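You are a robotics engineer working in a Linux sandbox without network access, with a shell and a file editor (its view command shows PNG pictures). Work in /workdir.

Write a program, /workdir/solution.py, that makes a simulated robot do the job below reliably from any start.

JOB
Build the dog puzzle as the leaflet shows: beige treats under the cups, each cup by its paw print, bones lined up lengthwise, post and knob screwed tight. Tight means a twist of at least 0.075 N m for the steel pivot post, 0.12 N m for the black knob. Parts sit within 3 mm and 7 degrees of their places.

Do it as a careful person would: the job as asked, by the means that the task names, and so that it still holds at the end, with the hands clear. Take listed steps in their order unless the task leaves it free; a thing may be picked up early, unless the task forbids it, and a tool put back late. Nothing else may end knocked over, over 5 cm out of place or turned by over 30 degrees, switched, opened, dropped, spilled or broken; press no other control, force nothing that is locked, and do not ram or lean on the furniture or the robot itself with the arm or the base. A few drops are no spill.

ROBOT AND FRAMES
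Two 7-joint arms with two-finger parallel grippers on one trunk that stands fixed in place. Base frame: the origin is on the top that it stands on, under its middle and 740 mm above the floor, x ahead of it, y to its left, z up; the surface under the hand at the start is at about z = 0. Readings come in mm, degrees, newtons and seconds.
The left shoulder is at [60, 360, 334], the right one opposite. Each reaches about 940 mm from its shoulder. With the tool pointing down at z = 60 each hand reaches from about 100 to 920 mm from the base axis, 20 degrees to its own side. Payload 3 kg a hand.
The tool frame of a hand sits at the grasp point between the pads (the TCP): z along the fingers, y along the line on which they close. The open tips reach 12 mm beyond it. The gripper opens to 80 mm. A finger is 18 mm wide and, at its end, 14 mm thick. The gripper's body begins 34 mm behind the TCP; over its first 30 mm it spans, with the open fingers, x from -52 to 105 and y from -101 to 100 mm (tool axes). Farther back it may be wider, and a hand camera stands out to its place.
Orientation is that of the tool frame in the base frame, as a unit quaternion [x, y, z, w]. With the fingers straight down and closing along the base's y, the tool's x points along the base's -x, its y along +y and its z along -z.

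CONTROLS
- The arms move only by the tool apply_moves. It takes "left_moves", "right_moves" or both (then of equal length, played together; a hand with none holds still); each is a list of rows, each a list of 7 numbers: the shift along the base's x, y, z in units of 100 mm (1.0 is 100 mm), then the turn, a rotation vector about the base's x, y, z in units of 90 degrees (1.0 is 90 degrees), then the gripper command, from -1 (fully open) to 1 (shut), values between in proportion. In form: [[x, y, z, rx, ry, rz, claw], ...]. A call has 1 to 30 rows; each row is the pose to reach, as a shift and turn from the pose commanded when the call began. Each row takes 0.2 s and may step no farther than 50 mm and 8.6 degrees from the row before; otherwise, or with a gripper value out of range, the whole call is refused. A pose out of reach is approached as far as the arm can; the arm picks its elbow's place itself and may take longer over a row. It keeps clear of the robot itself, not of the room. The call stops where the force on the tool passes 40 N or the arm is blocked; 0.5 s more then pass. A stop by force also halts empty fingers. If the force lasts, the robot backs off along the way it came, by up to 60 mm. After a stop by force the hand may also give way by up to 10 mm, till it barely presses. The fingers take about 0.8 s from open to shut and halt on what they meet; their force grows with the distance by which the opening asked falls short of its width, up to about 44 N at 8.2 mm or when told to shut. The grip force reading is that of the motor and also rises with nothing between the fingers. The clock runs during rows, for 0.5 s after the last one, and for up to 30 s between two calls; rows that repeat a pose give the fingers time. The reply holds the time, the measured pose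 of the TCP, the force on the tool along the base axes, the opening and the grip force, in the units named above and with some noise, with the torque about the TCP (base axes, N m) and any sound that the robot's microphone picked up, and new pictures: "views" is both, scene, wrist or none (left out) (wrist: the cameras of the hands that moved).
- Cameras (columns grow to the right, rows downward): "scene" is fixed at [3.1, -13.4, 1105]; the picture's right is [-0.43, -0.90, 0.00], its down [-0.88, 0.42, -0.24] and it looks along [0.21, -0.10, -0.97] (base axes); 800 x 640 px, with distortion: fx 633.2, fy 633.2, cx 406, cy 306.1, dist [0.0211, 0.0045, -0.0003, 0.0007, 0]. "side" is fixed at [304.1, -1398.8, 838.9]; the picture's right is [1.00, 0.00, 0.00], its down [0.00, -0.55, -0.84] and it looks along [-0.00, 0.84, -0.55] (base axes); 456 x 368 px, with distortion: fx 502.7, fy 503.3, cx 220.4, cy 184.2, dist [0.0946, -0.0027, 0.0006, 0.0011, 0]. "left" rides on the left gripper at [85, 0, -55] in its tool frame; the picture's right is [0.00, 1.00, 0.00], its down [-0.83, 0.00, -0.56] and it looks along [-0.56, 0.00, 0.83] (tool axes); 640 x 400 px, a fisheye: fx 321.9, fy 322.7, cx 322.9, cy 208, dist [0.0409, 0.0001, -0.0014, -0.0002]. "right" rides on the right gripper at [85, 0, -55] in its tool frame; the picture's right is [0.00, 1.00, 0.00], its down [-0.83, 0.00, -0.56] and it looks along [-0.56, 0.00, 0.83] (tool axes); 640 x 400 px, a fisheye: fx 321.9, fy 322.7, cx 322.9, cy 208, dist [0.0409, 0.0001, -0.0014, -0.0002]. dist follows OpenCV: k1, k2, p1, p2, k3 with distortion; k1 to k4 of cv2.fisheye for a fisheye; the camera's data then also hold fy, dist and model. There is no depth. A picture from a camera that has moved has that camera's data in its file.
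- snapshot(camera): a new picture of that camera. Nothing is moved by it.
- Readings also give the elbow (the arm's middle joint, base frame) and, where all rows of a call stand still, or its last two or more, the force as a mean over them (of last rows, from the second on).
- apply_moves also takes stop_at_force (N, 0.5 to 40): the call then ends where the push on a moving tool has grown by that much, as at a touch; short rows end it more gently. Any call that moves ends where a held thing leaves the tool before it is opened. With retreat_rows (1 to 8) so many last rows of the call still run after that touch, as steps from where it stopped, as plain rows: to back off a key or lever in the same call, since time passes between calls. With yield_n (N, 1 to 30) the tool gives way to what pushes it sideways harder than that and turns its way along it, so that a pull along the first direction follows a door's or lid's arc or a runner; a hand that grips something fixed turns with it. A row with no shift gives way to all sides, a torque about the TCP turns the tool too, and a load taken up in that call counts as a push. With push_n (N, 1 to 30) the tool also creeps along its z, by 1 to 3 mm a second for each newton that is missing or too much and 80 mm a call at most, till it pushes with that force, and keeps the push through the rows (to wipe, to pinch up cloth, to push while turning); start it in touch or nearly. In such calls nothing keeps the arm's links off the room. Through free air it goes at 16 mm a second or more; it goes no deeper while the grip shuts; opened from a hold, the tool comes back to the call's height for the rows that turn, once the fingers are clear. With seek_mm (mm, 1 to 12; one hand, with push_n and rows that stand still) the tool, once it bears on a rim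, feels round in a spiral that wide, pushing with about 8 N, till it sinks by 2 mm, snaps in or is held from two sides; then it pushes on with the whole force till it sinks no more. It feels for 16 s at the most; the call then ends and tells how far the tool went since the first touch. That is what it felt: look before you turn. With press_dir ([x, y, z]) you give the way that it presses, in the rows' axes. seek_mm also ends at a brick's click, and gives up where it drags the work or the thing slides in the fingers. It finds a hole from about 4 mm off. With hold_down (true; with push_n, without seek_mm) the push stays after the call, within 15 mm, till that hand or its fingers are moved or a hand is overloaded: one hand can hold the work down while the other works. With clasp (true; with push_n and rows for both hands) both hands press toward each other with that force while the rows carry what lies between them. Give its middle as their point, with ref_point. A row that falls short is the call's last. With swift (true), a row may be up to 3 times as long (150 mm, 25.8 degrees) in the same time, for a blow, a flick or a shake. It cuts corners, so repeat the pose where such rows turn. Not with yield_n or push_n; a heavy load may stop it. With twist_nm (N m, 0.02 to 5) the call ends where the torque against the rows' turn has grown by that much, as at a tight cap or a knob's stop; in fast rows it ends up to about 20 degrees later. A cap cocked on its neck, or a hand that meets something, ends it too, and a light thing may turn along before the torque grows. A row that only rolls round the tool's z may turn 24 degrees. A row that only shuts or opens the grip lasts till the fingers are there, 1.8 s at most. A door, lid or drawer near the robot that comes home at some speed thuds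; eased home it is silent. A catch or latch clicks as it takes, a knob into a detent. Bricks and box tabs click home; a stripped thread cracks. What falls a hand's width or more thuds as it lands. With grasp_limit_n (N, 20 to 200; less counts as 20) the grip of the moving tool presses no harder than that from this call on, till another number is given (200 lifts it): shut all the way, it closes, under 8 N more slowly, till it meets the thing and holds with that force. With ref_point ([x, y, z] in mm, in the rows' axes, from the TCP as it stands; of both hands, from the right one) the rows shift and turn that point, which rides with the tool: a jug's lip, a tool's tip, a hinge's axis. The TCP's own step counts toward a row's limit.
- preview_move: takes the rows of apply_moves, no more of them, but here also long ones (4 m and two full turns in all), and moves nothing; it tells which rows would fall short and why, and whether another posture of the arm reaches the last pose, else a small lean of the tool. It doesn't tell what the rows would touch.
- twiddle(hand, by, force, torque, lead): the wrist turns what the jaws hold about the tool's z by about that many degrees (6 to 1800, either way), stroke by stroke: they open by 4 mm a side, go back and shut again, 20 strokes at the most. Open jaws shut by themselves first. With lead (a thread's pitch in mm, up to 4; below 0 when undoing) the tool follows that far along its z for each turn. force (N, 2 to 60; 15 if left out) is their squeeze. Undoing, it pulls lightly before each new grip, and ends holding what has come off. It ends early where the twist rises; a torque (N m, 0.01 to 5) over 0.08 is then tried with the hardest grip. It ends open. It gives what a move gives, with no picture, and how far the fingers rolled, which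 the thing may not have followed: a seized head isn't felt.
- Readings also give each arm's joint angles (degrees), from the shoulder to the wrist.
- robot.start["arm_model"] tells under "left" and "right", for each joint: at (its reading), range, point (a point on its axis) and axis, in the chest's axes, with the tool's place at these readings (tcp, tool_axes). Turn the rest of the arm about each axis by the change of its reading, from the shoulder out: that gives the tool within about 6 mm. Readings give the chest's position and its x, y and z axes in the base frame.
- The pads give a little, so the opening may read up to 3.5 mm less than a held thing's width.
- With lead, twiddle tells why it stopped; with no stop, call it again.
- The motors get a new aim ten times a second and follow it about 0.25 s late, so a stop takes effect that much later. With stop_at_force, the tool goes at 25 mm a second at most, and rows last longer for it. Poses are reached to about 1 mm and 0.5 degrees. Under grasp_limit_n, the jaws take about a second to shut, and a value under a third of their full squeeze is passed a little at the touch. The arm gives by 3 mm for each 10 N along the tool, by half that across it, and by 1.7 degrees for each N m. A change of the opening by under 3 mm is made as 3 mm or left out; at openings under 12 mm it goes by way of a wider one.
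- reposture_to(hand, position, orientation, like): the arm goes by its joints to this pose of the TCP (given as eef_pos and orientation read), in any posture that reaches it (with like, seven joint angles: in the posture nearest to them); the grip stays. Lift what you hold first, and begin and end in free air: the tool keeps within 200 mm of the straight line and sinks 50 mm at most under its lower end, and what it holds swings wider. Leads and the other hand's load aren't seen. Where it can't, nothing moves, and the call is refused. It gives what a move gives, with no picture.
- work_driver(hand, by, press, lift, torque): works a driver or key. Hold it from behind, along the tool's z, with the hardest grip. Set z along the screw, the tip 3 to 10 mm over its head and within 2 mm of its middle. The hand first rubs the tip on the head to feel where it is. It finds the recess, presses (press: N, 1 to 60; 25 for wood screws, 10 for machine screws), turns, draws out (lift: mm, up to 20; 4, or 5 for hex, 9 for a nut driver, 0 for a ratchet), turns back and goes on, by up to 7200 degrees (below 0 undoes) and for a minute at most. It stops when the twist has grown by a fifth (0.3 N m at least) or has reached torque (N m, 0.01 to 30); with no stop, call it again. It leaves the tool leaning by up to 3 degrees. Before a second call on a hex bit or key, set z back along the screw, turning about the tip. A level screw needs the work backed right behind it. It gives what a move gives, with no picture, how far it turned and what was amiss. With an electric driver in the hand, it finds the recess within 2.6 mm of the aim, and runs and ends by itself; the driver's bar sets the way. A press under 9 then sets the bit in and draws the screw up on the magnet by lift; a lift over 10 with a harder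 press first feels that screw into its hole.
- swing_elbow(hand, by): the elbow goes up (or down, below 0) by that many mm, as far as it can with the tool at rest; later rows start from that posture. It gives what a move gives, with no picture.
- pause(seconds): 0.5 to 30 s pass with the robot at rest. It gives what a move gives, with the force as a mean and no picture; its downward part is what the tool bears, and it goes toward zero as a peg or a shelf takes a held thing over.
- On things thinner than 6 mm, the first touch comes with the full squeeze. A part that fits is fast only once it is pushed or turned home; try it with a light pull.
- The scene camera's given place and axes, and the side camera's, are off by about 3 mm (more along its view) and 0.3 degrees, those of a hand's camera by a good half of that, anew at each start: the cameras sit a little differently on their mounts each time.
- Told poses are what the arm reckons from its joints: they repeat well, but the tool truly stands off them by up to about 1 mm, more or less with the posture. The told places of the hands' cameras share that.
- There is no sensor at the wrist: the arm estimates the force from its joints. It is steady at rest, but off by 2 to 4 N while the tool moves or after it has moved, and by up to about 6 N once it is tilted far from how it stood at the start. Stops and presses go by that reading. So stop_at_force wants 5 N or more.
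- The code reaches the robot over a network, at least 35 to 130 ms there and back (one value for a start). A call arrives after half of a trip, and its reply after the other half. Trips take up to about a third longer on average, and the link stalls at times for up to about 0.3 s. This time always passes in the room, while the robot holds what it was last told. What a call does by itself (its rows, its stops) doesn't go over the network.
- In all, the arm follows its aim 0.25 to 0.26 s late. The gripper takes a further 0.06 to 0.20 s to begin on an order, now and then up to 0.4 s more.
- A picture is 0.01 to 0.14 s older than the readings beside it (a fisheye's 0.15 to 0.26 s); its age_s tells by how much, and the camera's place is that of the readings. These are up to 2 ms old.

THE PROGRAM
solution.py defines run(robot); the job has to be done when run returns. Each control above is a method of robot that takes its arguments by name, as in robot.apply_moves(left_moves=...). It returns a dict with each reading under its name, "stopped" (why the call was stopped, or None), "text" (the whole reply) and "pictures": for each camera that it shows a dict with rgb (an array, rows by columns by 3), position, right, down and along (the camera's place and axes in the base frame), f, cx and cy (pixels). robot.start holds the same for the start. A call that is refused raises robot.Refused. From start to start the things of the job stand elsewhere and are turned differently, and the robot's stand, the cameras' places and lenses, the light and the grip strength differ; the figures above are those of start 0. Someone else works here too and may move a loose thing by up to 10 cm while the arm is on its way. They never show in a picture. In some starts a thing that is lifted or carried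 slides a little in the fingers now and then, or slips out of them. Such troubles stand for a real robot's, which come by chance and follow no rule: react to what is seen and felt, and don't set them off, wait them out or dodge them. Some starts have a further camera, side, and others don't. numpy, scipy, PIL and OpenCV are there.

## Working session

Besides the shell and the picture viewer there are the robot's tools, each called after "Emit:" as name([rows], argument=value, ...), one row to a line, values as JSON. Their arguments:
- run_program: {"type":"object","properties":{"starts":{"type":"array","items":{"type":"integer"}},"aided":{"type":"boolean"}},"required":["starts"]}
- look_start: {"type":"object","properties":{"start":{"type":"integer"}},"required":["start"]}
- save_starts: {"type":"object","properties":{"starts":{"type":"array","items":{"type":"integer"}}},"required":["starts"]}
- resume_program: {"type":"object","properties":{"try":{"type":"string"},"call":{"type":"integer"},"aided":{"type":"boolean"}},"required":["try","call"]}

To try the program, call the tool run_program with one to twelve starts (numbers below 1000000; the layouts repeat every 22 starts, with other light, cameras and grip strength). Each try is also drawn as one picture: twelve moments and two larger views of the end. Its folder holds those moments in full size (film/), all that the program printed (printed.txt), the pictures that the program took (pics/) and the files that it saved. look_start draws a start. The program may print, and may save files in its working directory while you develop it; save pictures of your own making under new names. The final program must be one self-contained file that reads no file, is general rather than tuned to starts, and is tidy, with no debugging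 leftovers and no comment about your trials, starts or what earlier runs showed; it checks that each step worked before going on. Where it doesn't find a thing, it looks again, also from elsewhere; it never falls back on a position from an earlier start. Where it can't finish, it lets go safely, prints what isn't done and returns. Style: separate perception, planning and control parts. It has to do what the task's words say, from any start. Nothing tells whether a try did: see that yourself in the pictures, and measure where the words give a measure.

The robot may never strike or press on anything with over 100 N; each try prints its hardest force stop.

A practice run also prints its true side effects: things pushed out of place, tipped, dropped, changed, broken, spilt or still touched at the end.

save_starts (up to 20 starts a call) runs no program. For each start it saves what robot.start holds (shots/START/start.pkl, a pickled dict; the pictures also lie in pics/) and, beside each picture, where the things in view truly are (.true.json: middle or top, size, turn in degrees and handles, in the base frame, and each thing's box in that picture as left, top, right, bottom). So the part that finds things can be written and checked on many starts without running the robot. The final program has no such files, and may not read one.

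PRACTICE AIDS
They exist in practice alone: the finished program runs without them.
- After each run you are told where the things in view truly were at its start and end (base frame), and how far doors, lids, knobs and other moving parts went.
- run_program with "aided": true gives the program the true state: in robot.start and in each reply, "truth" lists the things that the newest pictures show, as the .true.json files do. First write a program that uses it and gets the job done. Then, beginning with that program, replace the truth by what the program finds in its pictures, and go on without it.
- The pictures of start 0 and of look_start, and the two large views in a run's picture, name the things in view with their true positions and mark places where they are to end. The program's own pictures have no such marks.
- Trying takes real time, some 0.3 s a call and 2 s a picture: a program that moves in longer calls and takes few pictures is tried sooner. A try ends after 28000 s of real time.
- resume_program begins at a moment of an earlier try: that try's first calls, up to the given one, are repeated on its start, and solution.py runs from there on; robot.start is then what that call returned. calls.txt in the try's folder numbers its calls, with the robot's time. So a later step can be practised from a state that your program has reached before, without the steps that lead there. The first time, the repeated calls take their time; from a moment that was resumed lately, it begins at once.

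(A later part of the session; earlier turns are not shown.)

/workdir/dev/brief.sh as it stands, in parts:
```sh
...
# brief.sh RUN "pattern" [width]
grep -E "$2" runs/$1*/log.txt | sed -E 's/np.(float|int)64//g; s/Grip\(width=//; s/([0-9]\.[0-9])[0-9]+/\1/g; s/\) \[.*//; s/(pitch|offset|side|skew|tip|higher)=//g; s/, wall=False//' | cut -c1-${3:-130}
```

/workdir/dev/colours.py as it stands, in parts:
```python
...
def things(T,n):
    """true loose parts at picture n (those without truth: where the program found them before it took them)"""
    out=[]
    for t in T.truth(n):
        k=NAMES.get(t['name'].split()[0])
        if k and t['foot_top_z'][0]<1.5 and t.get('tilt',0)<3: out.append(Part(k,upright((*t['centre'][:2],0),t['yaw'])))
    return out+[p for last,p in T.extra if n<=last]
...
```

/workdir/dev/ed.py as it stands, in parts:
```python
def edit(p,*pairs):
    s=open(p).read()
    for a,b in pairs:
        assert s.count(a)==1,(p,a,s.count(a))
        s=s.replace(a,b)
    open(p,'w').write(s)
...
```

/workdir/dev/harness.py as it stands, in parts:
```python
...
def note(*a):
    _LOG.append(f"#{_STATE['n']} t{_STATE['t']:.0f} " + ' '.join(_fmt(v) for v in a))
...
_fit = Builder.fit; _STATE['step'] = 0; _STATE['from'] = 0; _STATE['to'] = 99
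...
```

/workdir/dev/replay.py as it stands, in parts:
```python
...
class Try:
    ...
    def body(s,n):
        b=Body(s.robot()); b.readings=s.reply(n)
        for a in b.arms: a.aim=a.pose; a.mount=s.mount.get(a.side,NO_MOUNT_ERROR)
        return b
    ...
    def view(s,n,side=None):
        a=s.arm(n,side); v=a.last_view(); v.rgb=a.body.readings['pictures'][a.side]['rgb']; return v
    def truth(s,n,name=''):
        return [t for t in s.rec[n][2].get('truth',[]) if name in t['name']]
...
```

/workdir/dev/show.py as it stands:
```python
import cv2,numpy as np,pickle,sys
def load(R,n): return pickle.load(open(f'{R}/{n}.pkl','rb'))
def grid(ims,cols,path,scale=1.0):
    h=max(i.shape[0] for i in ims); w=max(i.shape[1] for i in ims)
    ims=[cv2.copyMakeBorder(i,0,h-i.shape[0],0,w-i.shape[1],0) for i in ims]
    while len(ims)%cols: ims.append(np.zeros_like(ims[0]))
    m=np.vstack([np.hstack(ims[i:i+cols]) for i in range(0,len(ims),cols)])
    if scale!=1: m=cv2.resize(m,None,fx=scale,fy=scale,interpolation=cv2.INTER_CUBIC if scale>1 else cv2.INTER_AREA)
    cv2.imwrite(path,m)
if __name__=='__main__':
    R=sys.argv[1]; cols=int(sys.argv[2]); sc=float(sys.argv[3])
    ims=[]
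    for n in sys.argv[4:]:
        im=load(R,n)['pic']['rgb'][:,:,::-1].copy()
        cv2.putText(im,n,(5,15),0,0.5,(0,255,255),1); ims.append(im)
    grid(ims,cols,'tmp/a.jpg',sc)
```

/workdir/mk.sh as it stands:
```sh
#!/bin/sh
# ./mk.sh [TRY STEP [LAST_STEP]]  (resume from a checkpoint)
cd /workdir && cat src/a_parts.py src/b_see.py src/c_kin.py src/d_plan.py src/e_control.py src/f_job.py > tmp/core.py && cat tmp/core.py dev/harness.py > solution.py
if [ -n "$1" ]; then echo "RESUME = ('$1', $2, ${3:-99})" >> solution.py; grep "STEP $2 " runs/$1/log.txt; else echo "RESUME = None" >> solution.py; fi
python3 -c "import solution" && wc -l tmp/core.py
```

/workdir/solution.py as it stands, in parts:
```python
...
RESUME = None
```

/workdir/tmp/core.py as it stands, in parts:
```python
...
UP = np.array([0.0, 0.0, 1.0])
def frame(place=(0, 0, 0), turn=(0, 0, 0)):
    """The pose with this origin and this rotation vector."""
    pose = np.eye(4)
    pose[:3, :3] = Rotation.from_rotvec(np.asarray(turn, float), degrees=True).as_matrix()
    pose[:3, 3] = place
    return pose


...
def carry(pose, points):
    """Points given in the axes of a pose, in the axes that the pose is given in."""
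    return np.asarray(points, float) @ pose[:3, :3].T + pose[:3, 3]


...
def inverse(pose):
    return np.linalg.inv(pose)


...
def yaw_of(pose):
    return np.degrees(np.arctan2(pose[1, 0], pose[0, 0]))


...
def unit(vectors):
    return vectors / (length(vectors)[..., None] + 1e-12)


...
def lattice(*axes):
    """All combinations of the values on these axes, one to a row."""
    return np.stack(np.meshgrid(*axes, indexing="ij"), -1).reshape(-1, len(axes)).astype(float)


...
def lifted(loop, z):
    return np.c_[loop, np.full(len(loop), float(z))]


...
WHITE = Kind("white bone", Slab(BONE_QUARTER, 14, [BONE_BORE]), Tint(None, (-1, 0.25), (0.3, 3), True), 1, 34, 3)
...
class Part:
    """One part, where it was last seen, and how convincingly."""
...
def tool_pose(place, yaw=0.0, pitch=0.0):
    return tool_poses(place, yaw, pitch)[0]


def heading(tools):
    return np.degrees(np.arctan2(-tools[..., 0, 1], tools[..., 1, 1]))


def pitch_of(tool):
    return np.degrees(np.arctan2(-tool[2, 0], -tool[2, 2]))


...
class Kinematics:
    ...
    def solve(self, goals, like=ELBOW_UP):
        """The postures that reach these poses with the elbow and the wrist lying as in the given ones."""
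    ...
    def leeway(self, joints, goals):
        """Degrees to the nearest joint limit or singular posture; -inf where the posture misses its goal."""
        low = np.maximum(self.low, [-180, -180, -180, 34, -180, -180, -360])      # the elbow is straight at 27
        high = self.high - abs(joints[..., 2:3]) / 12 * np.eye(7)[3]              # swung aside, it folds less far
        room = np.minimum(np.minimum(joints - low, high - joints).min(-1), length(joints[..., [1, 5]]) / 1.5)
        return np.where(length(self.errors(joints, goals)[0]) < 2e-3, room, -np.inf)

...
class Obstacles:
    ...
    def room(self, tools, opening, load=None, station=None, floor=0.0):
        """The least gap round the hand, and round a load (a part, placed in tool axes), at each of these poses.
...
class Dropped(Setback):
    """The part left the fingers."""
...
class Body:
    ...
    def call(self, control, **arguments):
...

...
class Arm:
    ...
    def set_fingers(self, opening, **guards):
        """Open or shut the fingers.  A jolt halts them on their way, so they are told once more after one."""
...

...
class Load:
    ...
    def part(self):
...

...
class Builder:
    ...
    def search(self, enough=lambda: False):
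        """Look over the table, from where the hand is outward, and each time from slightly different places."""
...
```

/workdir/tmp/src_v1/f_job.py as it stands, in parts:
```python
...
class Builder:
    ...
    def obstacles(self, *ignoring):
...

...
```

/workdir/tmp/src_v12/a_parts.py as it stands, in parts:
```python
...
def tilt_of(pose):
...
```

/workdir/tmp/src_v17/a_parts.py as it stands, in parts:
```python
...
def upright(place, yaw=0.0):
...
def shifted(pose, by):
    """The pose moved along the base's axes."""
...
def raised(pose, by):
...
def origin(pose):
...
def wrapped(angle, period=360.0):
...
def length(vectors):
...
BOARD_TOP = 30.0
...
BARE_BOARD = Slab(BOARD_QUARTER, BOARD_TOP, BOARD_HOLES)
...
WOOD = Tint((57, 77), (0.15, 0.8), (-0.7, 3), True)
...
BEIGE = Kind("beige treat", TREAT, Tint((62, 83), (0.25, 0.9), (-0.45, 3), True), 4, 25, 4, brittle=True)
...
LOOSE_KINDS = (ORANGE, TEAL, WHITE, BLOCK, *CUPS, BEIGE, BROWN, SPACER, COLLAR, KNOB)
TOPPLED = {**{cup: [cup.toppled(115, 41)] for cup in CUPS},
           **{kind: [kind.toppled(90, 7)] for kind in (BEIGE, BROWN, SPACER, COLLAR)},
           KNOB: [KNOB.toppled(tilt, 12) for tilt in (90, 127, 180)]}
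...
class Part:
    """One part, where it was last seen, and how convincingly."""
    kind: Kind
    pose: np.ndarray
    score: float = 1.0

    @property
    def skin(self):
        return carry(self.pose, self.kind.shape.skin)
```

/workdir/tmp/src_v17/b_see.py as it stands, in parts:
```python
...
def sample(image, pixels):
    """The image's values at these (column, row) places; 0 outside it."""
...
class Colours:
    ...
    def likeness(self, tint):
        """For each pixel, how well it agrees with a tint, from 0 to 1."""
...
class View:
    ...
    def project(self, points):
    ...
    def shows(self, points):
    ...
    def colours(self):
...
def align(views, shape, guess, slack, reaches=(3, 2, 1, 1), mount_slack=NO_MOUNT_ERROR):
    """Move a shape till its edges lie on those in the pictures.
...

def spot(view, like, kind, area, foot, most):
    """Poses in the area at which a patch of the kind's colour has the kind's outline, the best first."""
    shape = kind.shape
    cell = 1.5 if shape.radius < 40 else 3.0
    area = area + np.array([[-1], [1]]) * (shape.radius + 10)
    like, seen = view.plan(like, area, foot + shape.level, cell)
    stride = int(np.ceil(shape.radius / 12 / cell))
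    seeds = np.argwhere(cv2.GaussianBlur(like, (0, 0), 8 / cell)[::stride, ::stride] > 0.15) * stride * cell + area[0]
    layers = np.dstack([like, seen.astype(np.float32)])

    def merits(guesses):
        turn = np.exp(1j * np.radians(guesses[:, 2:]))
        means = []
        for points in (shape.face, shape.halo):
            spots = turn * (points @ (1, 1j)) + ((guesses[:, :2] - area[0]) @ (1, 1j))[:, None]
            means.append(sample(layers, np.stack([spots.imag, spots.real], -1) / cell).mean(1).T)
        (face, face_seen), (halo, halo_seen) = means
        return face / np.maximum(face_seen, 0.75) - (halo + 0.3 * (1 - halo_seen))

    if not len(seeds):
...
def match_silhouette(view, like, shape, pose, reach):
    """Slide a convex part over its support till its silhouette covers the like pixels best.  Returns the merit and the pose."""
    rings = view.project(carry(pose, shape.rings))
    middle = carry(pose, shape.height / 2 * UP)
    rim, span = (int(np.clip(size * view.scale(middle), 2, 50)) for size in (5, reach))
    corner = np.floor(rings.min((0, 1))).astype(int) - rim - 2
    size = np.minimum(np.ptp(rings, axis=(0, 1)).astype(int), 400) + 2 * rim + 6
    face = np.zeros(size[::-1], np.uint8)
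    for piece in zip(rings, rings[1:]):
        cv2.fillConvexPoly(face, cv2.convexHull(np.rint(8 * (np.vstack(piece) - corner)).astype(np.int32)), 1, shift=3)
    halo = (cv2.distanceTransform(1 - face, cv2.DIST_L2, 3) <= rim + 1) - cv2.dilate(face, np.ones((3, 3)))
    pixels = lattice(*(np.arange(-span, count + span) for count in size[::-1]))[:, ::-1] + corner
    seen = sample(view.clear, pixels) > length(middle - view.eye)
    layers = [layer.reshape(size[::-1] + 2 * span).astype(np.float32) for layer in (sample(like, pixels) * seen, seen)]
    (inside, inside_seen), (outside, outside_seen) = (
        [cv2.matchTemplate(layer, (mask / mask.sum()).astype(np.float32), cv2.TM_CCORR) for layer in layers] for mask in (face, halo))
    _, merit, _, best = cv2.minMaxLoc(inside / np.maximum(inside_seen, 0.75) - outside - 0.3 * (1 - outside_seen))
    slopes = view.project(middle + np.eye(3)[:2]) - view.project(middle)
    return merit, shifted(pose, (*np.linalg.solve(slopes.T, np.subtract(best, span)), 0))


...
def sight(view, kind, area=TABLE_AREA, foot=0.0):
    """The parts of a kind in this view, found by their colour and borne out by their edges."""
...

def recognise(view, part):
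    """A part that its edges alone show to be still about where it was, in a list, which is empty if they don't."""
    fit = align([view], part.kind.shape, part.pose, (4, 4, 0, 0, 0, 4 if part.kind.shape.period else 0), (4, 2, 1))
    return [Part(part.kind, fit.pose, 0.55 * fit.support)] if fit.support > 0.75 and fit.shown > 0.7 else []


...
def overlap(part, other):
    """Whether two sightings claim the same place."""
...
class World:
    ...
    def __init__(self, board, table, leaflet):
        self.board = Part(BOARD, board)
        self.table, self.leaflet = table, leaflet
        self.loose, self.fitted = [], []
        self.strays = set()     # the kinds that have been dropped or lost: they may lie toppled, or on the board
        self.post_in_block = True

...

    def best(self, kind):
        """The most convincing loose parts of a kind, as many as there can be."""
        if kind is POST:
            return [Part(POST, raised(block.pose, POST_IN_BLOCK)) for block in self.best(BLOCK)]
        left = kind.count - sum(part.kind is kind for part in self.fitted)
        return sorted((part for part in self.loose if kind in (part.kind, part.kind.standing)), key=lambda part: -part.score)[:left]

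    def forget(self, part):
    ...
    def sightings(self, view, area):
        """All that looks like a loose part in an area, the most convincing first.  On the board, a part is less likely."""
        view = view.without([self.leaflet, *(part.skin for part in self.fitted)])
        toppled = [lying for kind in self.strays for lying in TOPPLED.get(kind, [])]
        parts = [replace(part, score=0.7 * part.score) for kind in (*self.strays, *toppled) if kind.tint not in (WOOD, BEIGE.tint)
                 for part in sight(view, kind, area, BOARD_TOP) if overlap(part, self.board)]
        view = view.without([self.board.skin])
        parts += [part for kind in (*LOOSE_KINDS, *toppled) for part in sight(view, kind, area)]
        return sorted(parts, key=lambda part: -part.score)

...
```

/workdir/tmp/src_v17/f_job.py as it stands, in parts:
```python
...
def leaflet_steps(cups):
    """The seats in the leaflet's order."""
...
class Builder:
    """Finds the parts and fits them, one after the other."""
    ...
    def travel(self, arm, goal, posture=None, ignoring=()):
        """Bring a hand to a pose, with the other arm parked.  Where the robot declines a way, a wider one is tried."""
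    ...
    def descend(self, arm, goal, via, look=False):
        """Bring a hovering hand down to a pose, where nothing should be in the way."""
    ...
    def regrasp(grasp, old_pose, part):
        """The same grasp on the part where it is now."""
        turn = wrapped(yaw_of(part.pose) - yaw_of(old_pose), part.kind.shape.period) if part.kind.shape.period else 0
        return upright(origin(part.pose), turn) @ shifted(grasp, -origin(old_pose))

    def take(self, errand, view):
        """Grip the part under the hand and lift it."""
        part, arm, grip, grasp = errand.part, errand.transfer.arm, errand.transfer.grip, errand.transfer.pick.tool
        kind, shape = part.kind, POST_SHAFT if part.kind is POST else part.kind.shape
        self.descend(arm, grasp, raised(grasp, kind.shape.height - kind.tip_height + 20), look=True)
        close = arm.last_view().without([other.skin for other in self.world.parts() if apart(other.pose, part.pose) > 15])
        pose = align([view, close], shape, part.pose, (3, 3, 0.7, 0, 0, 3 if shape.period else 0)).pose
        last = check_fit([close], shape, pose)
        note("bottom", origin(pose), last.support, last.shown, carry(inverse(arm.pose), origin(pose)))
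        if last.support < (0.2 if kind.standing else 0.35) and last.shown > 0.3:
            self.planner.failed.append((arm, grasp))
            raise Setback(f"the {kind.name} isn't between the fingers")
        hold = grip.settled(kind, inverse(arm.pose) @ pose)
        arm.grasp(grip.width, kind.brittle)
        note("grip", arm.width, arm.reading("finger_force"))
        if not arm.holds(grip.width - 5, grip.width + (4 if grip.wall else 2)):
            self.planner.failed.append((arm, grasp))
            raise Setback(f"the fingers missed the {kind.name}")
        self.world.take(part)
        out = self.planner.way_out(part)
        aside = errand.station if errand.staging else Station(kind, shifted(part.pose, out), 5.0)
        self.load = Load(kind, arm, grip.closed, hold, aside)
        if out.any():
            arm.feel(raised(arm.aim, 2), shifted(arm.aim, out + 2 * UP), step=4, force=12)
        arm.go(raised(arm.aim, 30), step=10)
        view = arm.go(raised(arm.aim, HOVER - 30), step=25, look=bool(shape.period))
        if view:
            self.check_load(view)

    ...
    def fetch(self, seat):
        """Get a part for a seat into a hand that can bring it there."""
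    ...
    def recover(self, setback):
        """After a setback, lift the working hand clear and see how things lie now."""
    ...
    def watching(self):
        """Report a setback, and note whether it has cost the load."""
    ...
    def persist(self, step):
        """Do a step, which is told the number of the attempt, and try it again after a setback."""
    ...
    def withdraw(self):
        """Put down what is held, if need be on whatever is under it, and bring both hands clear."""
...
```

View /workdir/tmp/a.png

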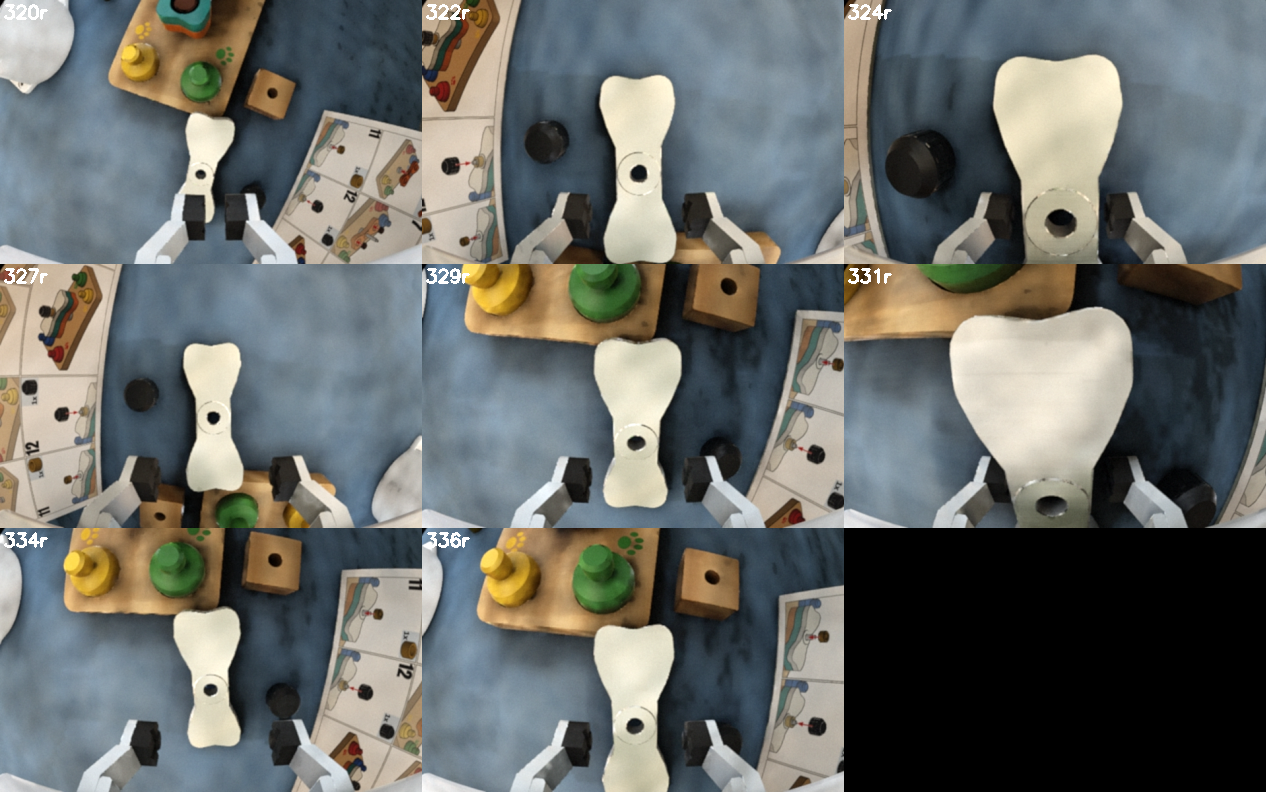

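```bash
cd /workdir; python3 - <<'E'
import glob,re,os
seen=set(); tot=set()
for f in sorted(glob.glob('runs/*/log.txt')):
    L=open(f).read().split('\n'); step=''; name=f.split('/')[1]; st=name.split('start')[1]
    for i,l in enumerate(L):
        if ' STEP ' in l: step=l.split('STEP')[1]
        if 'STEP 18' in l: tot.add(st)
        if ' SLIP ' in l and (st,step) not in seen:
            seen.add((st,step))
            nxt=[x for x in L[i+1:i+12] if ' plan ' in x][:1]
            m=re.search(r'SLIP (\w+) \w+ (\[[^\]]*\]) from (\[[^\]]*\])',l)
            if 'cup' not in step: print(name,step,m[1][:5],m[2],m[3],re.search(r'\[[^\]]*\]',nxt[0])[0] if nxt else '')
print(len(tot),'full runs', len(seen),'slips', sum('cup' in s for _,s in seen),'cups')
E
```

```text
030_start116  18 knob apply [518.8 -262.6 91.6] [519.0 -262.3 45.8] [518.8 -268.7 0.0]
030_start117  18 knob apply [438.5 -314.6 45.8] [438.5 -315.1 16.2] [437.4 -315.0 0.0]
031_start138  18 knob repos [519.0 -262.4 90.9] [518.9 -262.2 90.7] [545.6 -279.4 0.0]
033_start131  10 orange bone apply [296.1 40.8 57.5] [295.6 40.7 49.3] [294.6 30.5 0.0]
038_start187  10 orange bone apply [237.2 -440.2 49.9] [237.2 -439.9 20.2] [190.1 -471.6 0.0]
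038_start190  10 orange bone apply [444.6 78.6 52.8] [444.1 78.2 47.4] [446.7 83.1 0.0]
043_start197  16 white bone repos [429.7 -360.7 142.5] [446.5 -525.3 92.6] [461.3 -410.2 0.0]
045_start276  3 beige treat repos [470.4 282.5 122.4] [192.3 267.4 126.9] [190.7 274.4 0.0]
045_start276  10 orange bone apply [158.3 -69.8 55.3] [158.3 -70.0 49.7] [161.4 -64.8 0.0]
046_start310  9 spacer apply [497.7 -247.1 52.5] [497.4 -247.1 45.1] [488.1 -248.5 0.0]
046_start314  13 teal bone repos [228.9 -506.7 105.2] [209.6 -524.4 97.9] [222.2 -515.1 0.0]
046_start318  10 orange bone apply [192.7 -226.7 92.2] [192.5 -226.0 47.3] [191.2 -215.1 0.0]
051_start336  17 collar apply [541.6 -154.4 45.1] [541.6 -155.1 14.9] [539.4 -154.1 0.0]
051_start342  3 beige treat apply [472.1 282.1 78.0] [472.2 282.6 48.1] [347.9 600.3 0.0]
051_start342  9 spacer apply [165.0 169.4 89.8] [164.0 169.3 44.6] [177.4 179.0 0.0]
051_start342  13 teal bone apply [288.1 -91.2 49.3] [287.9 -91.5 20.1] [289.4 -91.4 0.0]
051_start349  16 white bone apply [445.1 -570.0 47.9] [444.5 -569.9 18.4] [436.2 -565.8 0.0]
054_start1001  10 orange bone apply [189.3 -471.3 49.4] [189.3 -471.9 18.9] [191.0 -471.5 0.0]
054_start1008  16 white bone apply [424.1 -190.5 90.4] [423.5 -190.4 44.8] [423.5 -190.2 0.0]
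054_start1008  18 knob repos [369.6 42.9 171.5] [498.8 -86.5 91.7] 
059_start1013  10 orange bone apply [102.4 -550.2 94.3] [102.3 -550.2 50.1] [128.3 -539.6 0.0]
059_start1017  10 orange bone apply [209.0 -458.1 97.3] [209.0 -457.2 52.3] [203.3 -464.4 0.0]
059_start1021  13 teal bone apply [320.8 -113.9 95.0] [321.1 -113.9 50.8] [318.5 -118.3 0.0]
069_start1046  17 collar repos [409.8 226.5 183.2] [581.4 426.1 92.4] 
071_start8  apply [394.0 98.3 94.3] [394.1 98.5 49.7] [393.7 99.5 0.0]
072_start1051  10 orange bone repos [275.9 -409.1 138.2] [196.9 -492.5 94.8] [279.8 -422.1 0.0]
072_start1051  17 collar apply [164.2 -90.6 45.3] [164.0 -90.3 15.2] [165.1 -87.6 0.0]
081_start405  16 white bone apply [430.2 -177.6 90.0] [430.4 -177.4 44.7] [429.7 -179.3 0.0]
082_start1063  17 collar apply [533.0 -62.7 51.2] [533.0 -62.5 45.2] [534.4 -67.5 0.0]
083_start1073  10 orange bone apply [196.4 -494.1 50.2] [196.5 -493.9 20.4] [194.6 -493.6 0.0]
083_start1077  13 teal bone apply [275.5 -510.0 97.9] [276.0 -510.2 53.7] [276.3 -511.5 0.0]
083_start1078  16 white bone repos [414.7 -429.6 153.1] [415.2 -480.7 142.7] [406.6 -450.3 0.0]
165 full runs 54 slips 22 cups
```

```bash
cd /workdir; python3 - <<'E'
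import sys; sys.path.insert(0,'dev')
from replay import *
T=Try('081_start405')
for n in range(300,330):
    t=T.truth(n,'white')
    if t: print(n,t); break
print(T.rec[n][2].keys())
E
cat dev/ed.py; sed -n 1,40p dev/t_drop2.py
```

```text
300 [{'name': 'white cover bone', 'centre': [431.0, -178.0, 8.0], 'size': [148.0, 52.0, 15.0], 'yaw': -79.0, 'tilt': 0, 'foot_top_z': [0.0, 15.0]}]
dict_keys(['stopped', 'text', 'every row is in reach', 'truth', 'pictures'])
def edit(p,*pairs):
    s=open(p).read()
    for a,b in pairs:
        assert s.count(a)==1,(p,a,s.count(a))
        s=s.replace(a,b)
    open(p,'w').write(s)
def span(p,a,b):
    s=open(p).read(); i=s.index(a); return s[i:s.index(b,i)]
"""Offline: can a toppled part still be taken where it has come to lie near the board? usage: steps samples"""
import sys; sys.path.insert(0,'dev')
import os; os.environ['OMP_NUM_THREADS']=os.environ['OPENBLAS_NUM_THREADS']='1'
from t_plan import *
import multiprocessing as mp
cv2.setNumThreads(1)
STEPS=eval(sys.argv[1]); N=int(sys.argv[2])
def one(s):
    rng=np.random.default_rng(s); B=make(s); W=B.world; out=[]
    for i,seat in enumerate(leaflet_steps((CUPS[0],CUPS[3],CUPS[1],CUPS[2]))):
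        k=seat.kind; home=(W.best(k) or [None])[0]
        if home: W.forget(home)
        for _ in range(N if i in STEPS and home else 0):
            lying=TOPPLED[k][rng.integers(len(TOPPLED[k]))]
            for tr in range(99):
                rim=carry(W.board.pose,lifted(BARE_BOARD.outline,0)); j=np.argmin(length(rim-origin(home.pose)))+rng.integers(-15,16); j%=len(rim)
                t=unit(rim[(j+1)%len(rim)]-rim[j-1]); n=np.cross(t,UP); rel=rng.choice([0,90,180,270,*rng.uniform(0,360,6)]); yaw=np.degrees(np.arctan2(t[1],t[0]))+rel
                gap=rng.choice([0.5,rng.uniform(0,20)])
                o=carry(upright((0,0,0),yaw),lifted(lying.shape.outline,0)); part=Part(lying,upright(rim[j]+n*(-(o@n).min()+gap),yaw))
                low=B.planner.obstacles(W.board).points; low=low[low[:,2]<14]
                if length(low[:,:2]-origin(part.pose)[:2]).min()>lying.shape.radius and length(B.planner.from_bases(part.pose))>200: break
            W.loose.append(part); tg=Station(k,seat.pose(seat.release,W.built(seat.base).pose),4.0); t0=time.time()
            try: e=B.planner.errand([part],tg); g=e.transfer.grip; res='drag' if e.dragging else 'right' if g.tip else 'high' if g.higher>20 else 'rim' if g.higher else 'shift'; c=e.transfer.cost
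            except Setback: res='FAIL'; c=0; g=None
            out.append((s,k.name,lying.shape.tilt,origin(part.pose)[:2].round(),round(rel),round(gap),res,round(c),round(time.time()-t0))); W.forget(part)
        W.post_in_block&=k is not POST
        W.fitted.append(Part(k,seat.pose(seat.rest,W.built(seat.base).pose)))
    return out
if __name__=='__main__':
    with mp.Pool(2) as P: res=sum(P.map(one,range(0,22,2),1),[])
    for k in sorted({r[1] for r in res}):
        R=[r for r in res if r[1]==k]; print(k,len(R),*[(w,sum(r[6]==w for r in R)) for w in('right','shift','rim','high','drag','FAIL')],'awkward',sum(r[7]>100 for r in R),'s',max(r[8] for r in R))
    for r in res:
        if r[6]=='FAIL': print(*r)
```

```bash
cd /workdir; cp -r src tmp/src_v18; python3 - <<'E'
import sys; sys.path.insert(0,'dev')
from ed import *
edit('src/b_see.py',
('''def spot(view, like, kind, area, foot, most):
''','''def standing_out(face, halo):
    """How well a patch stands out, from the shares of its face and of the halo round it that are (like it, in sight)."""
    return face[0] / np.maximum(face[1], 0.75) - halo[0] - 0.3 * (1 - halo[1])


def spot(view, like, kind, area, foot, most):
'''),
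('''        (face, face_seen), (halo, halo_seen) = means
        return face / np.maximum(face_seen, 0.75) - (halo + 0.3 * (1 - halo_seen))
''','''        return standing_out(*means)
'''),
('''    (inside, inside_seen), (outside, outside_seen) = (
        [cv2.matchTemplate(layer, (mask / mask.sum()).astype(np.float32), cv2.TM_CCORR) for layer in layers] for mask in (face, halo))
    _, merit, _, best = cv2.minMaxLoc(inside / np.maximum(inside_seen, 0.75) - outside - 0.3 * (1 - outside_seen))
''','''    _, merit, _, best = cv2.minMaxLoc(standing_out(*(
        [cv2.matchTemplate(layer, (mask / mask.sum()).astype(np.float32), cv2.TM_CCORR) for layer in layers] for mask in (face, halo))))
'''),
('''def recognise(view, part):
''','''def match_askew(view, like, part):
    """A rough sighting of a flat part, bettered with its height and its tilt left free."""
    def merits(poses):
        means = []
        for points in (shape.face, shape.halo):
            spots = np.array([[carry(pose, lifted(points, z)) for z in (0, shape.height)] for pose in poses])
            seen = view.shows(spots).all(1)
            means.append(((sample(like, view.project(spots)).min(1) * seen).mean(1), seen.mean(1)))
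        return standing_out(*means)

    shape, pose = part.kind.shape, part.pose
    nudges = lattice(*[(0, -1, 1)] * 6)
    for step in (8, 8, 8, 8, 6, 6, 6, 4, 4, 4, 2, 2):
        axes = np.array([(0.5, 0, 0), (0, 0.5, 0), unit(carry(inverse(pose), view.eye))])
        nearby = [pose @ frame(nudge[:3] @ axes, nudge[3:] * (1, 0.6, 0.4)) for nudge in step * nudges[abs(nudges).sum(1) < 3]]
        pose = nearby[merits(nearby).argmax()]
    fit = max((align([view], shape, pose @ frame(turn=(roll, 0, 0)), (4, 4, 5, 6, 4, 4), (5, 3, 2, 1)) for roll in (0, -12, 12)),
              key=lambda fit: fit.support)
    return Part(part.kind, fit.pose, 0.8 * merits([fit.pose])[0] * fit.support)


def sight_askew(view, kind, area):
    """The places where this view shows a flat part that has fallen on to other things."""
    like = view.colours.likeness(kind.tint)
    parts = [match_askew(view, like, part) for foot in (15, 50) for part in spot(view, like, kind, area, foot, 2)]
    return [part for part in parts if part.score > 0.25 and part.pose[2, 2] > 0.65 and part.pose[2, 3] > 4]


def recognise(view, part):
'''))
E
./mk.sh; cat > tmp/k2.py <<'E'
import sys,time; sys.path.insert(0,'dev')
from replay import *
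T=Try('083_start1078'); ims=[]
for n in (320,322,324,327,329,331,334,336,338,341,343,345,348,350,352,354):
    v=T.view(n); t0=time.time(); area=np.array([(280,-580),(540,-320.)])
    ps=sorted(sight_askew(v,WHITE,area),key=lambda p:-p.score); dt=time.time()-t0
    flat=sight(v,WHITE,area)
    print(n,f'{dt:.1f}s',[round(p.score,2) for p in flat],*[(carry(p.pose,7.5*UP).round(0).tolist(),round(yaw_of(p.pose)),(p.pose[2,:2]*57.3).round(0).tolist(),round(float(p.score),2)) for p in ps[:3]])
E
python3 tmp/k2.py
```

```text
2285 tmp/core.py
320 0.5s [np.float64(0.32)] ([405.0, -451.0, 27.0], 99, [15.0, 1.0], 0.61) ([406.0, -451.0, 27.0], 100, [15.0, -2.0], 0.6)
322 0.5s [] ([405.0, -451.0, 23.0], 99, [13.0, 1.0], 0.53) ([404.0, -451.0, 48.0], 99, [22.0, -8.0], 0.26)
324 0.3s [np.float64(0.26)] ([404.0, -450.0, 18.0], 100, [7.0, -3.0], 0.35)
327 0.5s [] ([406.0, -451.0, 23.0], 100, [11.0, -1.0], 0.54) ([406.0, -452.0, 23.0], 100, [14.0, -1.0], 0.53)
329 0.4s [np.float64(0.32)] ([406.0, -451.0, 24.0], 100, [13.0, 0.0], 0.69)
331 0.1s [] ([405.0, -452.0, 23.0], 99, [12.0, -0.0], 0.39)
334 0.5s [np.float64(0.32)] ([406.0, -452.0, 25.0], 100, [14.0, -0.0], 0.67) ([406.0, -452.0, 25.0], 100, [14.0, 0.0], 0.66)
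336 0.5s [] ([405.0, -452.0, 24.0], 100, [13.0, 2.0], 0.63) ([405.0, -452.0, 24.0], 100, [13.0, -1.0], 0.62)
338 0.2s [] ([406.0, -452.0, 22.0], 100, [12.0, -1.0], 0.41)
341 0.5s [np.float64(0.3)] ([406.0, -452.0, 26.0], 100, [14.0, -1.0], 0.62) ([406.0, -452.0, 54.0], 100, [-16.0, 2.0], 0.29)
343 0.5s [] ([405.0, -452.0, 23.0], 100, [12.0, -0.0], 0.67) ([405.0, -452.0, 23.0], 100, [12.0, -0.0], 0.66)
345 0.3s []
348 0.5s [] ([405.0, -453.0, 25.0], 100, [11.0, 0.0], 0.61) ([405.0, -452.0, 24.0], 100, [11.0, -0.0], 0.59)
350 0.5s [np.float64(0.35)] ([406.0, -452.0, 24.0], 100, [13.0, 0.0], 0.69) ([405.0, -451.0, 27.0], 99, [8.0, 6.0], 0.39)
352 0.5s [np.float64(0.34)] ([406.0, -452.0, 24.0], 100, [13.0, 0.0], 0.67) ([406.0, -452.0, 24.0], 100, [13.0, -0.0], 0.67)
354 0.1s []
```

```bash
cd /workdir; python3 - <<'E'
import sys; sys.path.insert(0,'dev')
from ed import *
edit('src/a_parts.py',
('''    @property
    def skin(self):
        return carry(self.pose, self.kind.shape.skin)
''','''    @property
    def skin(self):
        return carry(self.pose, self.kind.shape.skin)

    @property
    def askew(self):
        return self.pose[2, 2] < 0.9999
'''))
edit('src/b_see.py',
('''    def best(self, kind):
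''','''    def wanted(self, kind):
        """How many parts of a kind are still to be fitted."""
        return kind.count - sum(part.kind is kind for part in self.fitted)

    def best(self, kind):
'''),
('''        left = kind.count - sum(part.kind is kind for part in self.fitted)
        return sorted((part for part in self.loose if kind in (part.kind, part.kind.standing)), key=lambda part: -part.score)[:left]
''','''        parts = [part for part in self.loose if kind in (part.kind, part.kind.standing)]
        return sorted(parts, key=lambda part: -part.score)[:self.wanted(kind)]
'''),
('''        toppled = [lying for kind in self.strays for lying in TOPPLED.get(kind, [])]
        parts = [replace(part, score=0.7 * part.score) for kind in (*self.strays, *toppled) if kind.tint not in (WOOD, BEIGE.tint)
                 for part in sight(view, kind, area, BOARD_TOP) if overlap(part, self.board)]
''','''        strays = [kind for kind in LOOSE_KINDS if kind in self.strays and self.wanted(kind)]
        toppled = [lying for kind in strays for lying in TOPPLED.get(kind, [])]
        parts = [replace(part, score=0.7 * part.score) for kind in (*strays, *toppled) if kind.tint not in (WOOD, BEIGE.tint)
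                 for part in sight(view, kind, area, BOARD_TOP) if overlap(part, self.board)]
        parts += [part for kind in strays if kind.shape.period for part in sight_askew(view, kind, area)]
'''),
("they may lie toppled, or on the board","they may lie toppled, askew or on the board"))
edit('src/f_job.py',
('''        turn = wrapped(yaw_of(part.pose) - yaw_of(old_pose), part.kind.shape.period) if part.kind.shape.period else 0
        return upright(origin(part.pose), turn) @ shifted(grasp, -origin(old_pose))
''','''        period, turn = part.kind.shape.period, yaw_of(old_pose) - yaw_of(part.pose)
        return part.pose @ upright((0, 0, 0), period * np.round(turn / period) if period else turn) @ inverse(old_pose) @ grasp
'''),
('''        self.descend(arm, grasp, raised(grasp, kind.shape.height - kind.tip_height + 20), look=True)
        close =''','''        self.descend(arm, grasp, shifted(grasp, (kind.shape.height - kind.tip_height + 20) * part.pose[:3, 2]), look=True)
        close ='''),
('''        pose = align([view, close], shape, part.pose, (3, 3, 0.7, 0, 0, 3 if shape.period else 0)).pose
''','''        pose = align([view, close], shape, part.pose, [3] * 6 if part.askew else (3, 3, 0.7, 0, 0, 3 if shape.period else 0)).pose
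'''))
E
cat > dev/scen_drop.py <<'E'

# dev scenario: drop the part of the resumed step near or over the board, and fetch it again
_rng = np.random.default_rng(SEED)
_NAMES = {'white bone': 'white', 'orange bone': 'orange', 'teal bone': 'teal'}
def _true(self, kind):
    for _, _, r in _REC[::-1]:
        t = [t for t in (r.get('truth') or [] if isinstance(r, dict) else []) if _NAMES.get(kind.name, kind.name.split()[0]) in t['name']]
        if t: return t[0]['centre'], t[0]['yaw'], t[0]['tilt']
def _drop(self, seat):
    load = self.load; arm = load.arm; board = self.world.board.pose
    rim = carry(board, lifted(BARE_BOARD.outline, 0))
    for _ in range(40):
        j = _rng.integers(len(rim)); n = np.cross(unit(rim[(j + 1) % len(rim)] - rim[j - 1]), UP)
        place = rim[j] + n * _rng.uniform(*OUT) + UP * _rng.uniform(125, 160)
        tool = tool_pose(place, heading(arm.aim) + _rng.uniform(-90, 90), pitch_of(arm.aim) * 0.5)
        tool = tool @ frame(turn=(0, 0, 0))
        post = arm.kinematics.solve(tool[None])
        if place[0] < 190 or arm.kinematics.leeway(post, tool[None])[0] < 8 or min(length(place[:2] - a.kinematics.shoulder[:2]) for a in self.arms) < 260: continue
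        if self.planner.obstacles().room([tool], 80, load.part)[0] < 8: continue
        with contextlib.suppress(Setback):
            self.travel(arm, tool, post[0]); break
    note('SCEN drop', carry(inverse(board), origin(arm.pose)), wrapped(heading(arm.pose) - yaw_of(board), 180))
    arm.set_fingers(arm.width + 14); self.body.call('pause', seconds=1)
    raise Dropped('dropped on purpose')
def _build(self):
    self.persist(self.survey)
    seat = leaflet_steps(self.cups)[RESUME[1]]
    for k in range(TIMES):
        try: self.persist(lambda attempt: self.fetch(seat))
        except Setback: note('SCEN FAILED', _true(self, seat.kind)); break
        note('SCEN held')
        if k == TIMES - 1: self.fit = lambda seat: _fit(self, seat); self.fit(seat); break
        with self.watching(): _drop(self, seat)
        with self.watching(): self.recover(self.setback)
        note('SCEN true', _true(self, seat.kind), 'est', [(carry(p.pose, p.kind.shape.height / 2 * UP).round().tolist(), round(yaw_of(p.pose)), round(tilt_of(p.pose)), getattr(p.kind.shape, 'tilt', 0), round(float(p.score), 2)) for p in self.world.best(seat.kind)])
    self.withdraw()
Builder.build = _build
E
./mk.sh 083_start1078 16
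```

```text
#306 t638 STEP 16 white bone
2295 tmp/core.py
```

Emit:
resume_program(try="083_start1078", call=306)

```text
start 1078: the program ran to its end; ended at 942 s after 81 calls; force stops 0; side effects: none; picture: runs/084_start1078/film.png
truly, at the start (base frame, mm): puzzle board middle [318.0, -225.0, 15.0], turned -89.0 degrees; beige dog treat middle [156.0, -66.0, 8.0], turned 114.0 degrees; red hiding cup middle [368.0, 162.0, 26.0], turned 21.0 degrees; beige dog treat middle [112.0, 7.0, 8.0], turned -60.0 degrees; blue hiding cup middle [220.0, 182.0, 26.0], turned -44.0 degrees; beige dog treat middle [353.0, -1.0, 8.0], turned -104.0 degrees; yellow hiding cup middle [507.0, -106.0, 26.0], turned 54.0 degrees; beige dog treat middle [346.0, 66.0, 8.0], turned -170.0 degrees; green hiding cup middle [637.0, 49.0, 26.0], turned -67.0 degrees; orange treat bone middle [112.0, -528.0, 11.0], turned 80.0 degrees; brown dog treat middle [240.0, -15.0, 8.0], turned 23.0 degrees; brown dog treat middle [261.0, 65.0, 8.0], turned -113.0 degrees; teal treat bone middle [301.0, -509.0, 11.0], turned -54.0 degrees; brown dog treat middle [522.0, -11.0, 8.0], turned -147.0 degrees; brown dog treat middle [572.0, -52.0, 8.0], turned -173.0 degrees; white cover bone middle [414.0, -480.0, 8.0], turned -90.0 degrees
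truly, at the end (base frame, mm): puzzle board middle [317.0, -225.0, 15.0], turned -89.0 degrees; red hiding cup middle [271.0, -104.0, 49.0], turned -22.0 degrees; blue hiding cup middle [357.0, -102.0, 49.0], turned -58.0 degrees; beige dog treat middle [357.0, -102.0, 22.0], turned -103.0 degrees; yellow hiding cup middle [279.0, -348.0, 49.0], turned 10.0 degrees; beige dog treat middle [362.0, -346.0, 22.0], turned -123.0 degrees; green hiding cup middle [362.0, -345.0, 49.0], turned -125.0 degrees; orange treat bone middle [317.0, -224.0, 56.0], turned -88.0 degrees; brown dog treat middle [317.0, -174.0, 56.0], turned -95.0 degrees; brown dog treat middle [319.0, -174.0, 77.0], turned 173.0 degrees; teal treat bone middle [318.0, -225.0, 76.0], turned 91.0 degrees; brown dog treat middle [319.0, -275.0, 57.0], turned -85.0 degrees; brown dog treat middle [319.0, -276.0, 78.0], turned 143.0 degrees; white cover bone middle [318.0, -224.0, 94.0], turned 91.0 degrees; grey spacer middle [317.0, -226.0, 38.0], turned -81.0 degrees; brass collar middle [317.0, -226.0, 109.0], turned -96.0 degrees
the right arm was stopped: stopped (right hand): the held thing left the tool; the commanded pose is now the measured one
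```

```bash
cd /workdir; ls runs | tail -3; sed -n '/STEP 16/,/STEP 17/p' runs/084_start1078/log.txt | sed -E 's/np.(float|int)64//g; s/([0-9]\.[0-9])[0-9]+/\1/g' | cut -c1-170; grep -E "rest|twiddle True|END" runs/084_start1078/log.txt | cut -c1-120; ls dev/scen_drop.py; diff -rq src tmp/src_v18
```

```text
083_start1082
083_start1083
084_start1078
#306 t0 STEP 16 white bone
#306 t0 plan white bone [415.0 -479.4 0.0] right 13.3 -89.9 Grip(width=34, pitch=-31, offset=0.0, side=0.0, skew=0.0, tip=0.0, higher=0.0, wall=False) [-23.7 8.6 -3.3 149
#310 t645 seen [415.6 -480.5 0.0] 0.7 1.2 False
#312 t650 bottom [415.7 -480.3 -0.3] 0.9 0.7 [-9.2 0.2 16.2]
#313 t651 grip 33.7 28.1
#315 t654 held [-0.4 -0.7 -0.8] [0.1 -0.6 -0.1] 0.8 0.6 33.7
#317 t656 SLIP reposture_to right [415.3 -440.4 151.9] from [416.3 -480.9 144.0] w 0.0
#317 t656 PRINT the right arm was stopped: stopped (right hand): the held thing left the tool; the commanded pose is now the measured one
#320 t660 plan white bone [405.8 -452.4 19.9] right 9.4 -84.9 Grip(width=34, pitch=-31, offset=0.0, side=0.0, skew=0.0, tip=0.0, higher=0.0, wall=False) [-29.4 10.1 -1.6 
#322 t664 seen [405.1 -453.3 16.3] 0.5 1.1 False
#324 t669 bottom [405.1 -453.1 15.0] 0.8 0.6 [-10.3 -0.5 16.4]
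#325 t671 grip 33.7 27.9
#327 t673 held [-0.2 -0.5 -1.2] [0.2 -0.3 0.0] 0.8 0.6 33.7
#330 t678 held [1.1 0.8 0.0] [-0.1 0.5 0.5] 0.8 0.6 33.7
#330 t678 base board [0.3 0.4 0.8] 0.0 0.9 0.1
#333 t685 lower True -1.6 [0.2 0.0 -1.7] [2.6 -0.8 4.4]
#336 t689 base board [0.0 -0.6 0.1] -0.0 0.9 0.4
#336 t689 rest white bone [0.8 0.2 -1.3] -0.3 0.7 1.0
#336 t689 STEP 17 collar
#336 t689 rest white bone [0.8 0.2 -1.3] -0.32 0.71 1.00
#356 t725 rest collar [1.6 -1.9 -1.3] 0.00 0.71 1.00
#381 t934 twiddle True 711.00 the twist at the wrist rose to the torque asked for [317.4 -224.9 133.5] -120.00 [40.5 33.
#384 t937 rest knob [0.6 0.7 1.7] 0.00 0.90 1.00
#387 t942 END real 505.35 cpu 11.93
dev/scen_drop.py
Files src/a_parts.py and tmp/src_v18/a_parts.py differ
Files src/b_see.py and tmp/src_v18/b_see.py differ
Files src/f_job.py and tmp/src_v18/f_job.py differ
```

```bash
cd /workdir
./mk.sh 083_start1072 16; (echo "SEED=1; TIMES=9; OUT=(-50,45)"; cat dev/scen_drop.py) >> solution.py; python3 -c "import solution"
```

```text
#312 t651 STEP 16 white bone
2295 tmp/core.py
```

Emit:
resume_program(try="083_start1072", call=312, aided=true)

```text
start 1072: the program ran to its end; ended at 1341 s after 314 calls; force stops 0; side effects: none; picture: runs/085_start1072/film.png
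truly, at the start (base frame, mm): puzzle board middle [264.0, -210.0, 15.0], turned 73.0 degrees; beige dog treat middle [173.0, 53.0, 8.0], turned 105.0 degrees; red hiding cup middle [294.0, 252.0, 26.0], turned 28.0 degrees; beige dog treat middle [140.0, 101.0, 8.0], turned 69.0 degrees; blue hiding cup middle [87.0, 175.0, 26.0], turned 76.0 degrees; beige dog treat middle [231.0, 4.0, 8.0], turned 82.0 degrees; yellow hiding cup middle [454.0, -152.0, 26.0], turned 105.0 degrees; beige dog treat middle [250.0, 94.0, 8.0], turned -45.0 degrees; green hiding cup middle [416.0, 285.0, 26.0], turned 81.0 degrees; orange treat bone middle [122.0, -500.0, 11.0], turned -118.0 degrees; brown dog treat middle [321.0, 15.0, 8.0], turned -96.0 degrees; brown dog treat middle [344.0, 81.0, 8.0], turned -111.0 degrees; teal treat bone middle [281.0, -491.0, 11.0], turned -100.0 degrees; brown dog treat middle [473.0, 30.0, 8.0], turned -113.0 degrees; brown dog treat middle [462.0, 110.0, 8.0], turned 137.0 degrees; white cover bone middle [386.0, -560.0, 8.0], turned -88.0 degrees
truly, at the end (base frame, mm): puzzle board middle [263.0, -209.0, 15.0], turned 73.0 degrees; beige dog treat middle [187.0, -313.0, 22.0], turned 107.0 degrees; red hiding cup middle [268.0, -338.0, 49.0], turned 86.0 degrees; beige dog treat middle [259.0, -80.0, 22.0], turned 112.0 degrees; blue hiding cup middle [187.0, -314.0, 49.0], turned 164.0 degrees; beige dog treat middle [268.0, -338.0, 22.0], turned 110.0 degrees; yellow hiding cup middle [339.0, -104.0, 49.0], turned 90.0 degrees; beige dog treat middle [338.0, -104.0, 22.0], turned -92.0 degrees; green hiding cup middle [257.0, -79.0, 49.0], turned 3.0 degrees; orange treat bone middle [263.0, -209.0, 56.0], turned 67.0 degrees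; brown dog treat middle [246.0, -255.0, 57.0], turned -118.0 degrees; brown dog treat middle [281.0, -163.0, 57.0], turned 152.0 degrees; teal treat bone middle [263.0, -209.0, 77.0], turned 33.0 degrees; brown dog treat middle [222.0, -237.0, 78.0], turned -140.0 degrees; brown dog treat middle [305.0, -178.0, 77.0], turned 102.0 degrees; white cover bone middle [373.0, -168.0, 46.0], turned -25.0 degrees
dropped on purpose
dropped on purpose
dropped on purpose
dropped on purpose
dropped on purpose
dropped on purpose
the white bone isn't between the fingers
the white bone isn't between the fingers
no white bone is in sight
the left hand was held up on its way down
no white bone is in sight
no arm can take the white bone where it lies
```

```bash
cd /workdir; cat > dev/sc.sh <<'E'
#!/bin/sh
grep -E "${2:-SCEN|PRINT|plan|seen|bottom|grip|held|rest|CRASH}" runs/$1*/log.txt | sed -E 's/np.(float|int)64//g; s/Grip\(width=//; s/([0-9])\.[0-9]+([] ,])/\1\2/g; s/, wall=False\).*//; s/(pitch|offset|side|skew|tip|higher)=//g' | cut -c1-${3:-150}
E
chmod +x dev/sc.sh; grep -E "SCEN|PRINT|plan|seen|bottom" runs/085*/log.txt | sed -E 's/np.(float|int)64//g; s/Grip\(width=.*pitch=([-0-9]*).*/p\1/' | cut -c1-150
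```

```text
#312 t0 plan white bone [386.2 -560.3 0.0] right 12.98 -87.96 p-31
#316 t658 seen [386.9 -559.7 0.0] 0.76 0.91 False
#318 t663 bottom [387.0 -559.9 -0.4] 0.93 0.72 [-10.3 -0.0 15.6]
#321 t667 SCEN held
#324 t672 SCEN drop [158.2 53.9 159.4] -78.31
#326 t675 PRINT dropped on purpose
#329 t678 SCEN true ([260.0, -42.0, 149.0], -5.0, 16) est [([252.0, 80.0, 7.0], -2, 0, 0, 0.88)]
#329 t678 plan white bone [252.2 79.9 0.0] left 7.65 -2.33 p-16
#333 t687 seen [252.0 79.7 0.0] 0.78 0.29 False
#335 t692 bottom [251.9 79.9 0.4] 0.91 0.74 [-4.4 -0.1 16.3]
#338 t696 SCEN held
#340 t700 SCEN drop [-27.5 -124.2 143.2] 35.38
#342 t702 PRINT dropped on purpose
#345 t706 SCEN true ([375.0, -272.0, 133.0], -71.0, 172) est [([378.0, -277.0, 7.0], 80, 0, 0, 0.7)]
#345 t706 plan white bone [378.4 -277.5 0.0] left 12.50 169.65 p0
#347 t716 seen [378.2 -277.7 0.0] 0.78 0.29 False
#352 t728 plan white bone [382.6 -320.5 0.0] right 23.26 -100.06 p-31
#357 t741 seen [383.5 -319.6 0.0] 0.71 1.30 False
#359 t746 bottom [383.7 -319.7 0.2] 0.82 0.81 [39.5 -0.1 45.0]
#369 t763 plan white bone [445.9 -33.8 0.0] left 7.54 -44.15 p-16
#373 t772 seen [446.3 -34.0 0.0] 0.74 0.47 False
#375 t777 bottom [445.8 -34.0 0.5] 0.92 0.74 [-4.2 0.2 16.6]
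#378 t781 SCEN held
#380 t784 SCEN drop [88.4 90.7 152.3] 82.72
#382 t787 PRINT dropped on purpose
#385 t791 SCEN true ([179.0, -107.0, 29.0], -20.0, 163) est []
#393 t805 plan white bone [180.8 -109.0 20.5] left 1.73 159.14 p0
#395 t810 seen [180.8 -108.6 20.4] 0.43 0.38 False
#397 t815 bottom [181.5 -108.5 21.9] 0.94 0.69 [0.6 -0.4 13.9]
#400 t820 SCEN held
#402 t822 SCEN drop [130.7 -43.5 147.6] -30.44
#404 t825 PRINT dropped on purpose
#407 t828 SCEN true ([335.0, -39.0, 36.0], 59.0, 154) est []
#409 t832 plan white bone [335.9 -41.0 26.4] left 5.55 -116.49 p0
#411 t838 seen [336.3 -42.5 28.6] 0.32 1.57 False
#413 t843 bottom [336.8 -42.2 29.6] 0.95 0.64 [-0.5 1.0 14.2]
#416 t848 SCEN held
#418 t852 SCEN drop [61.3 -107.9 131.2] -84.85
#420 t854 PRINT dropped on purpose
#423 t858 SCEN true ([435.0, -165.0, 8.0], -66.0, 180) est [([435.0, -166.0, 7.0], 113, 0, 0, 0.55)]
#423 t858 plan white bone [435.1 -165.7 0.0] left 1.85 -66.85 p0
#425 t864 seen [436.0 -165.7 0.0] 0.74 0.96 False
#427 t869 bottom [435.9 -165.2 0.5] 0.93 0.78 [0.7 0.3 14.3]
#430 t873 SCEN held
#432 t876 SCEN drop [95.2 -57.9 125.8] 66.02
#434 t879 PRINT dropped on purpose
#437 t883 SCEN true ([373.0, -168.0, 46.0], -25.0, 90) est []
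#454 t925 plan white bone [375.1 -167.2 36.1] left 4.15 -35.27 p0
#458 t935 seen [375.1 -167.2 36.1] 0.13 0.00 True
#460 t940 bottom [375.7 -166.1 36.6] 0.14 0.59 [0.2 1.2 14.8]
#460 t940 PRINT the white bone isn't between the fingers
#463 t944 plan white bone [375.1 -167.2 36.1] left 3.71 144.73 p0
#465 t952 seen [375.1 -167.2 36.1] 0.06 0.00 True
#467 t957 bottom [373.7 -167.3 36.6] 0.28 0.51 [-0.9 1.0 14.4]
#467 t957 PRINT the white bone isn't between the fingers
#470 t961 plan white bone [375.1 -167.2 36.1] left 5.48 144.73 p16
#511 t1066 PRINT no white bone is in sight
#526 t1102 plan white bone [412.8 -160.0 0.0] left 4.59 138.66 p0
#528 t1111 seen [412.8 -160.0 0.0] 0.13 0.00 True
#530 t1113 PRINT the left hand was held up on its way down
#571 t1215 PRINT no white bone is in sight
#584 t1241 PRINT no arm can take the white bone where it lies
#623 t1334 SCEN FAILED ([373.0, -168.0, 46.0], -25.0, 90)
```

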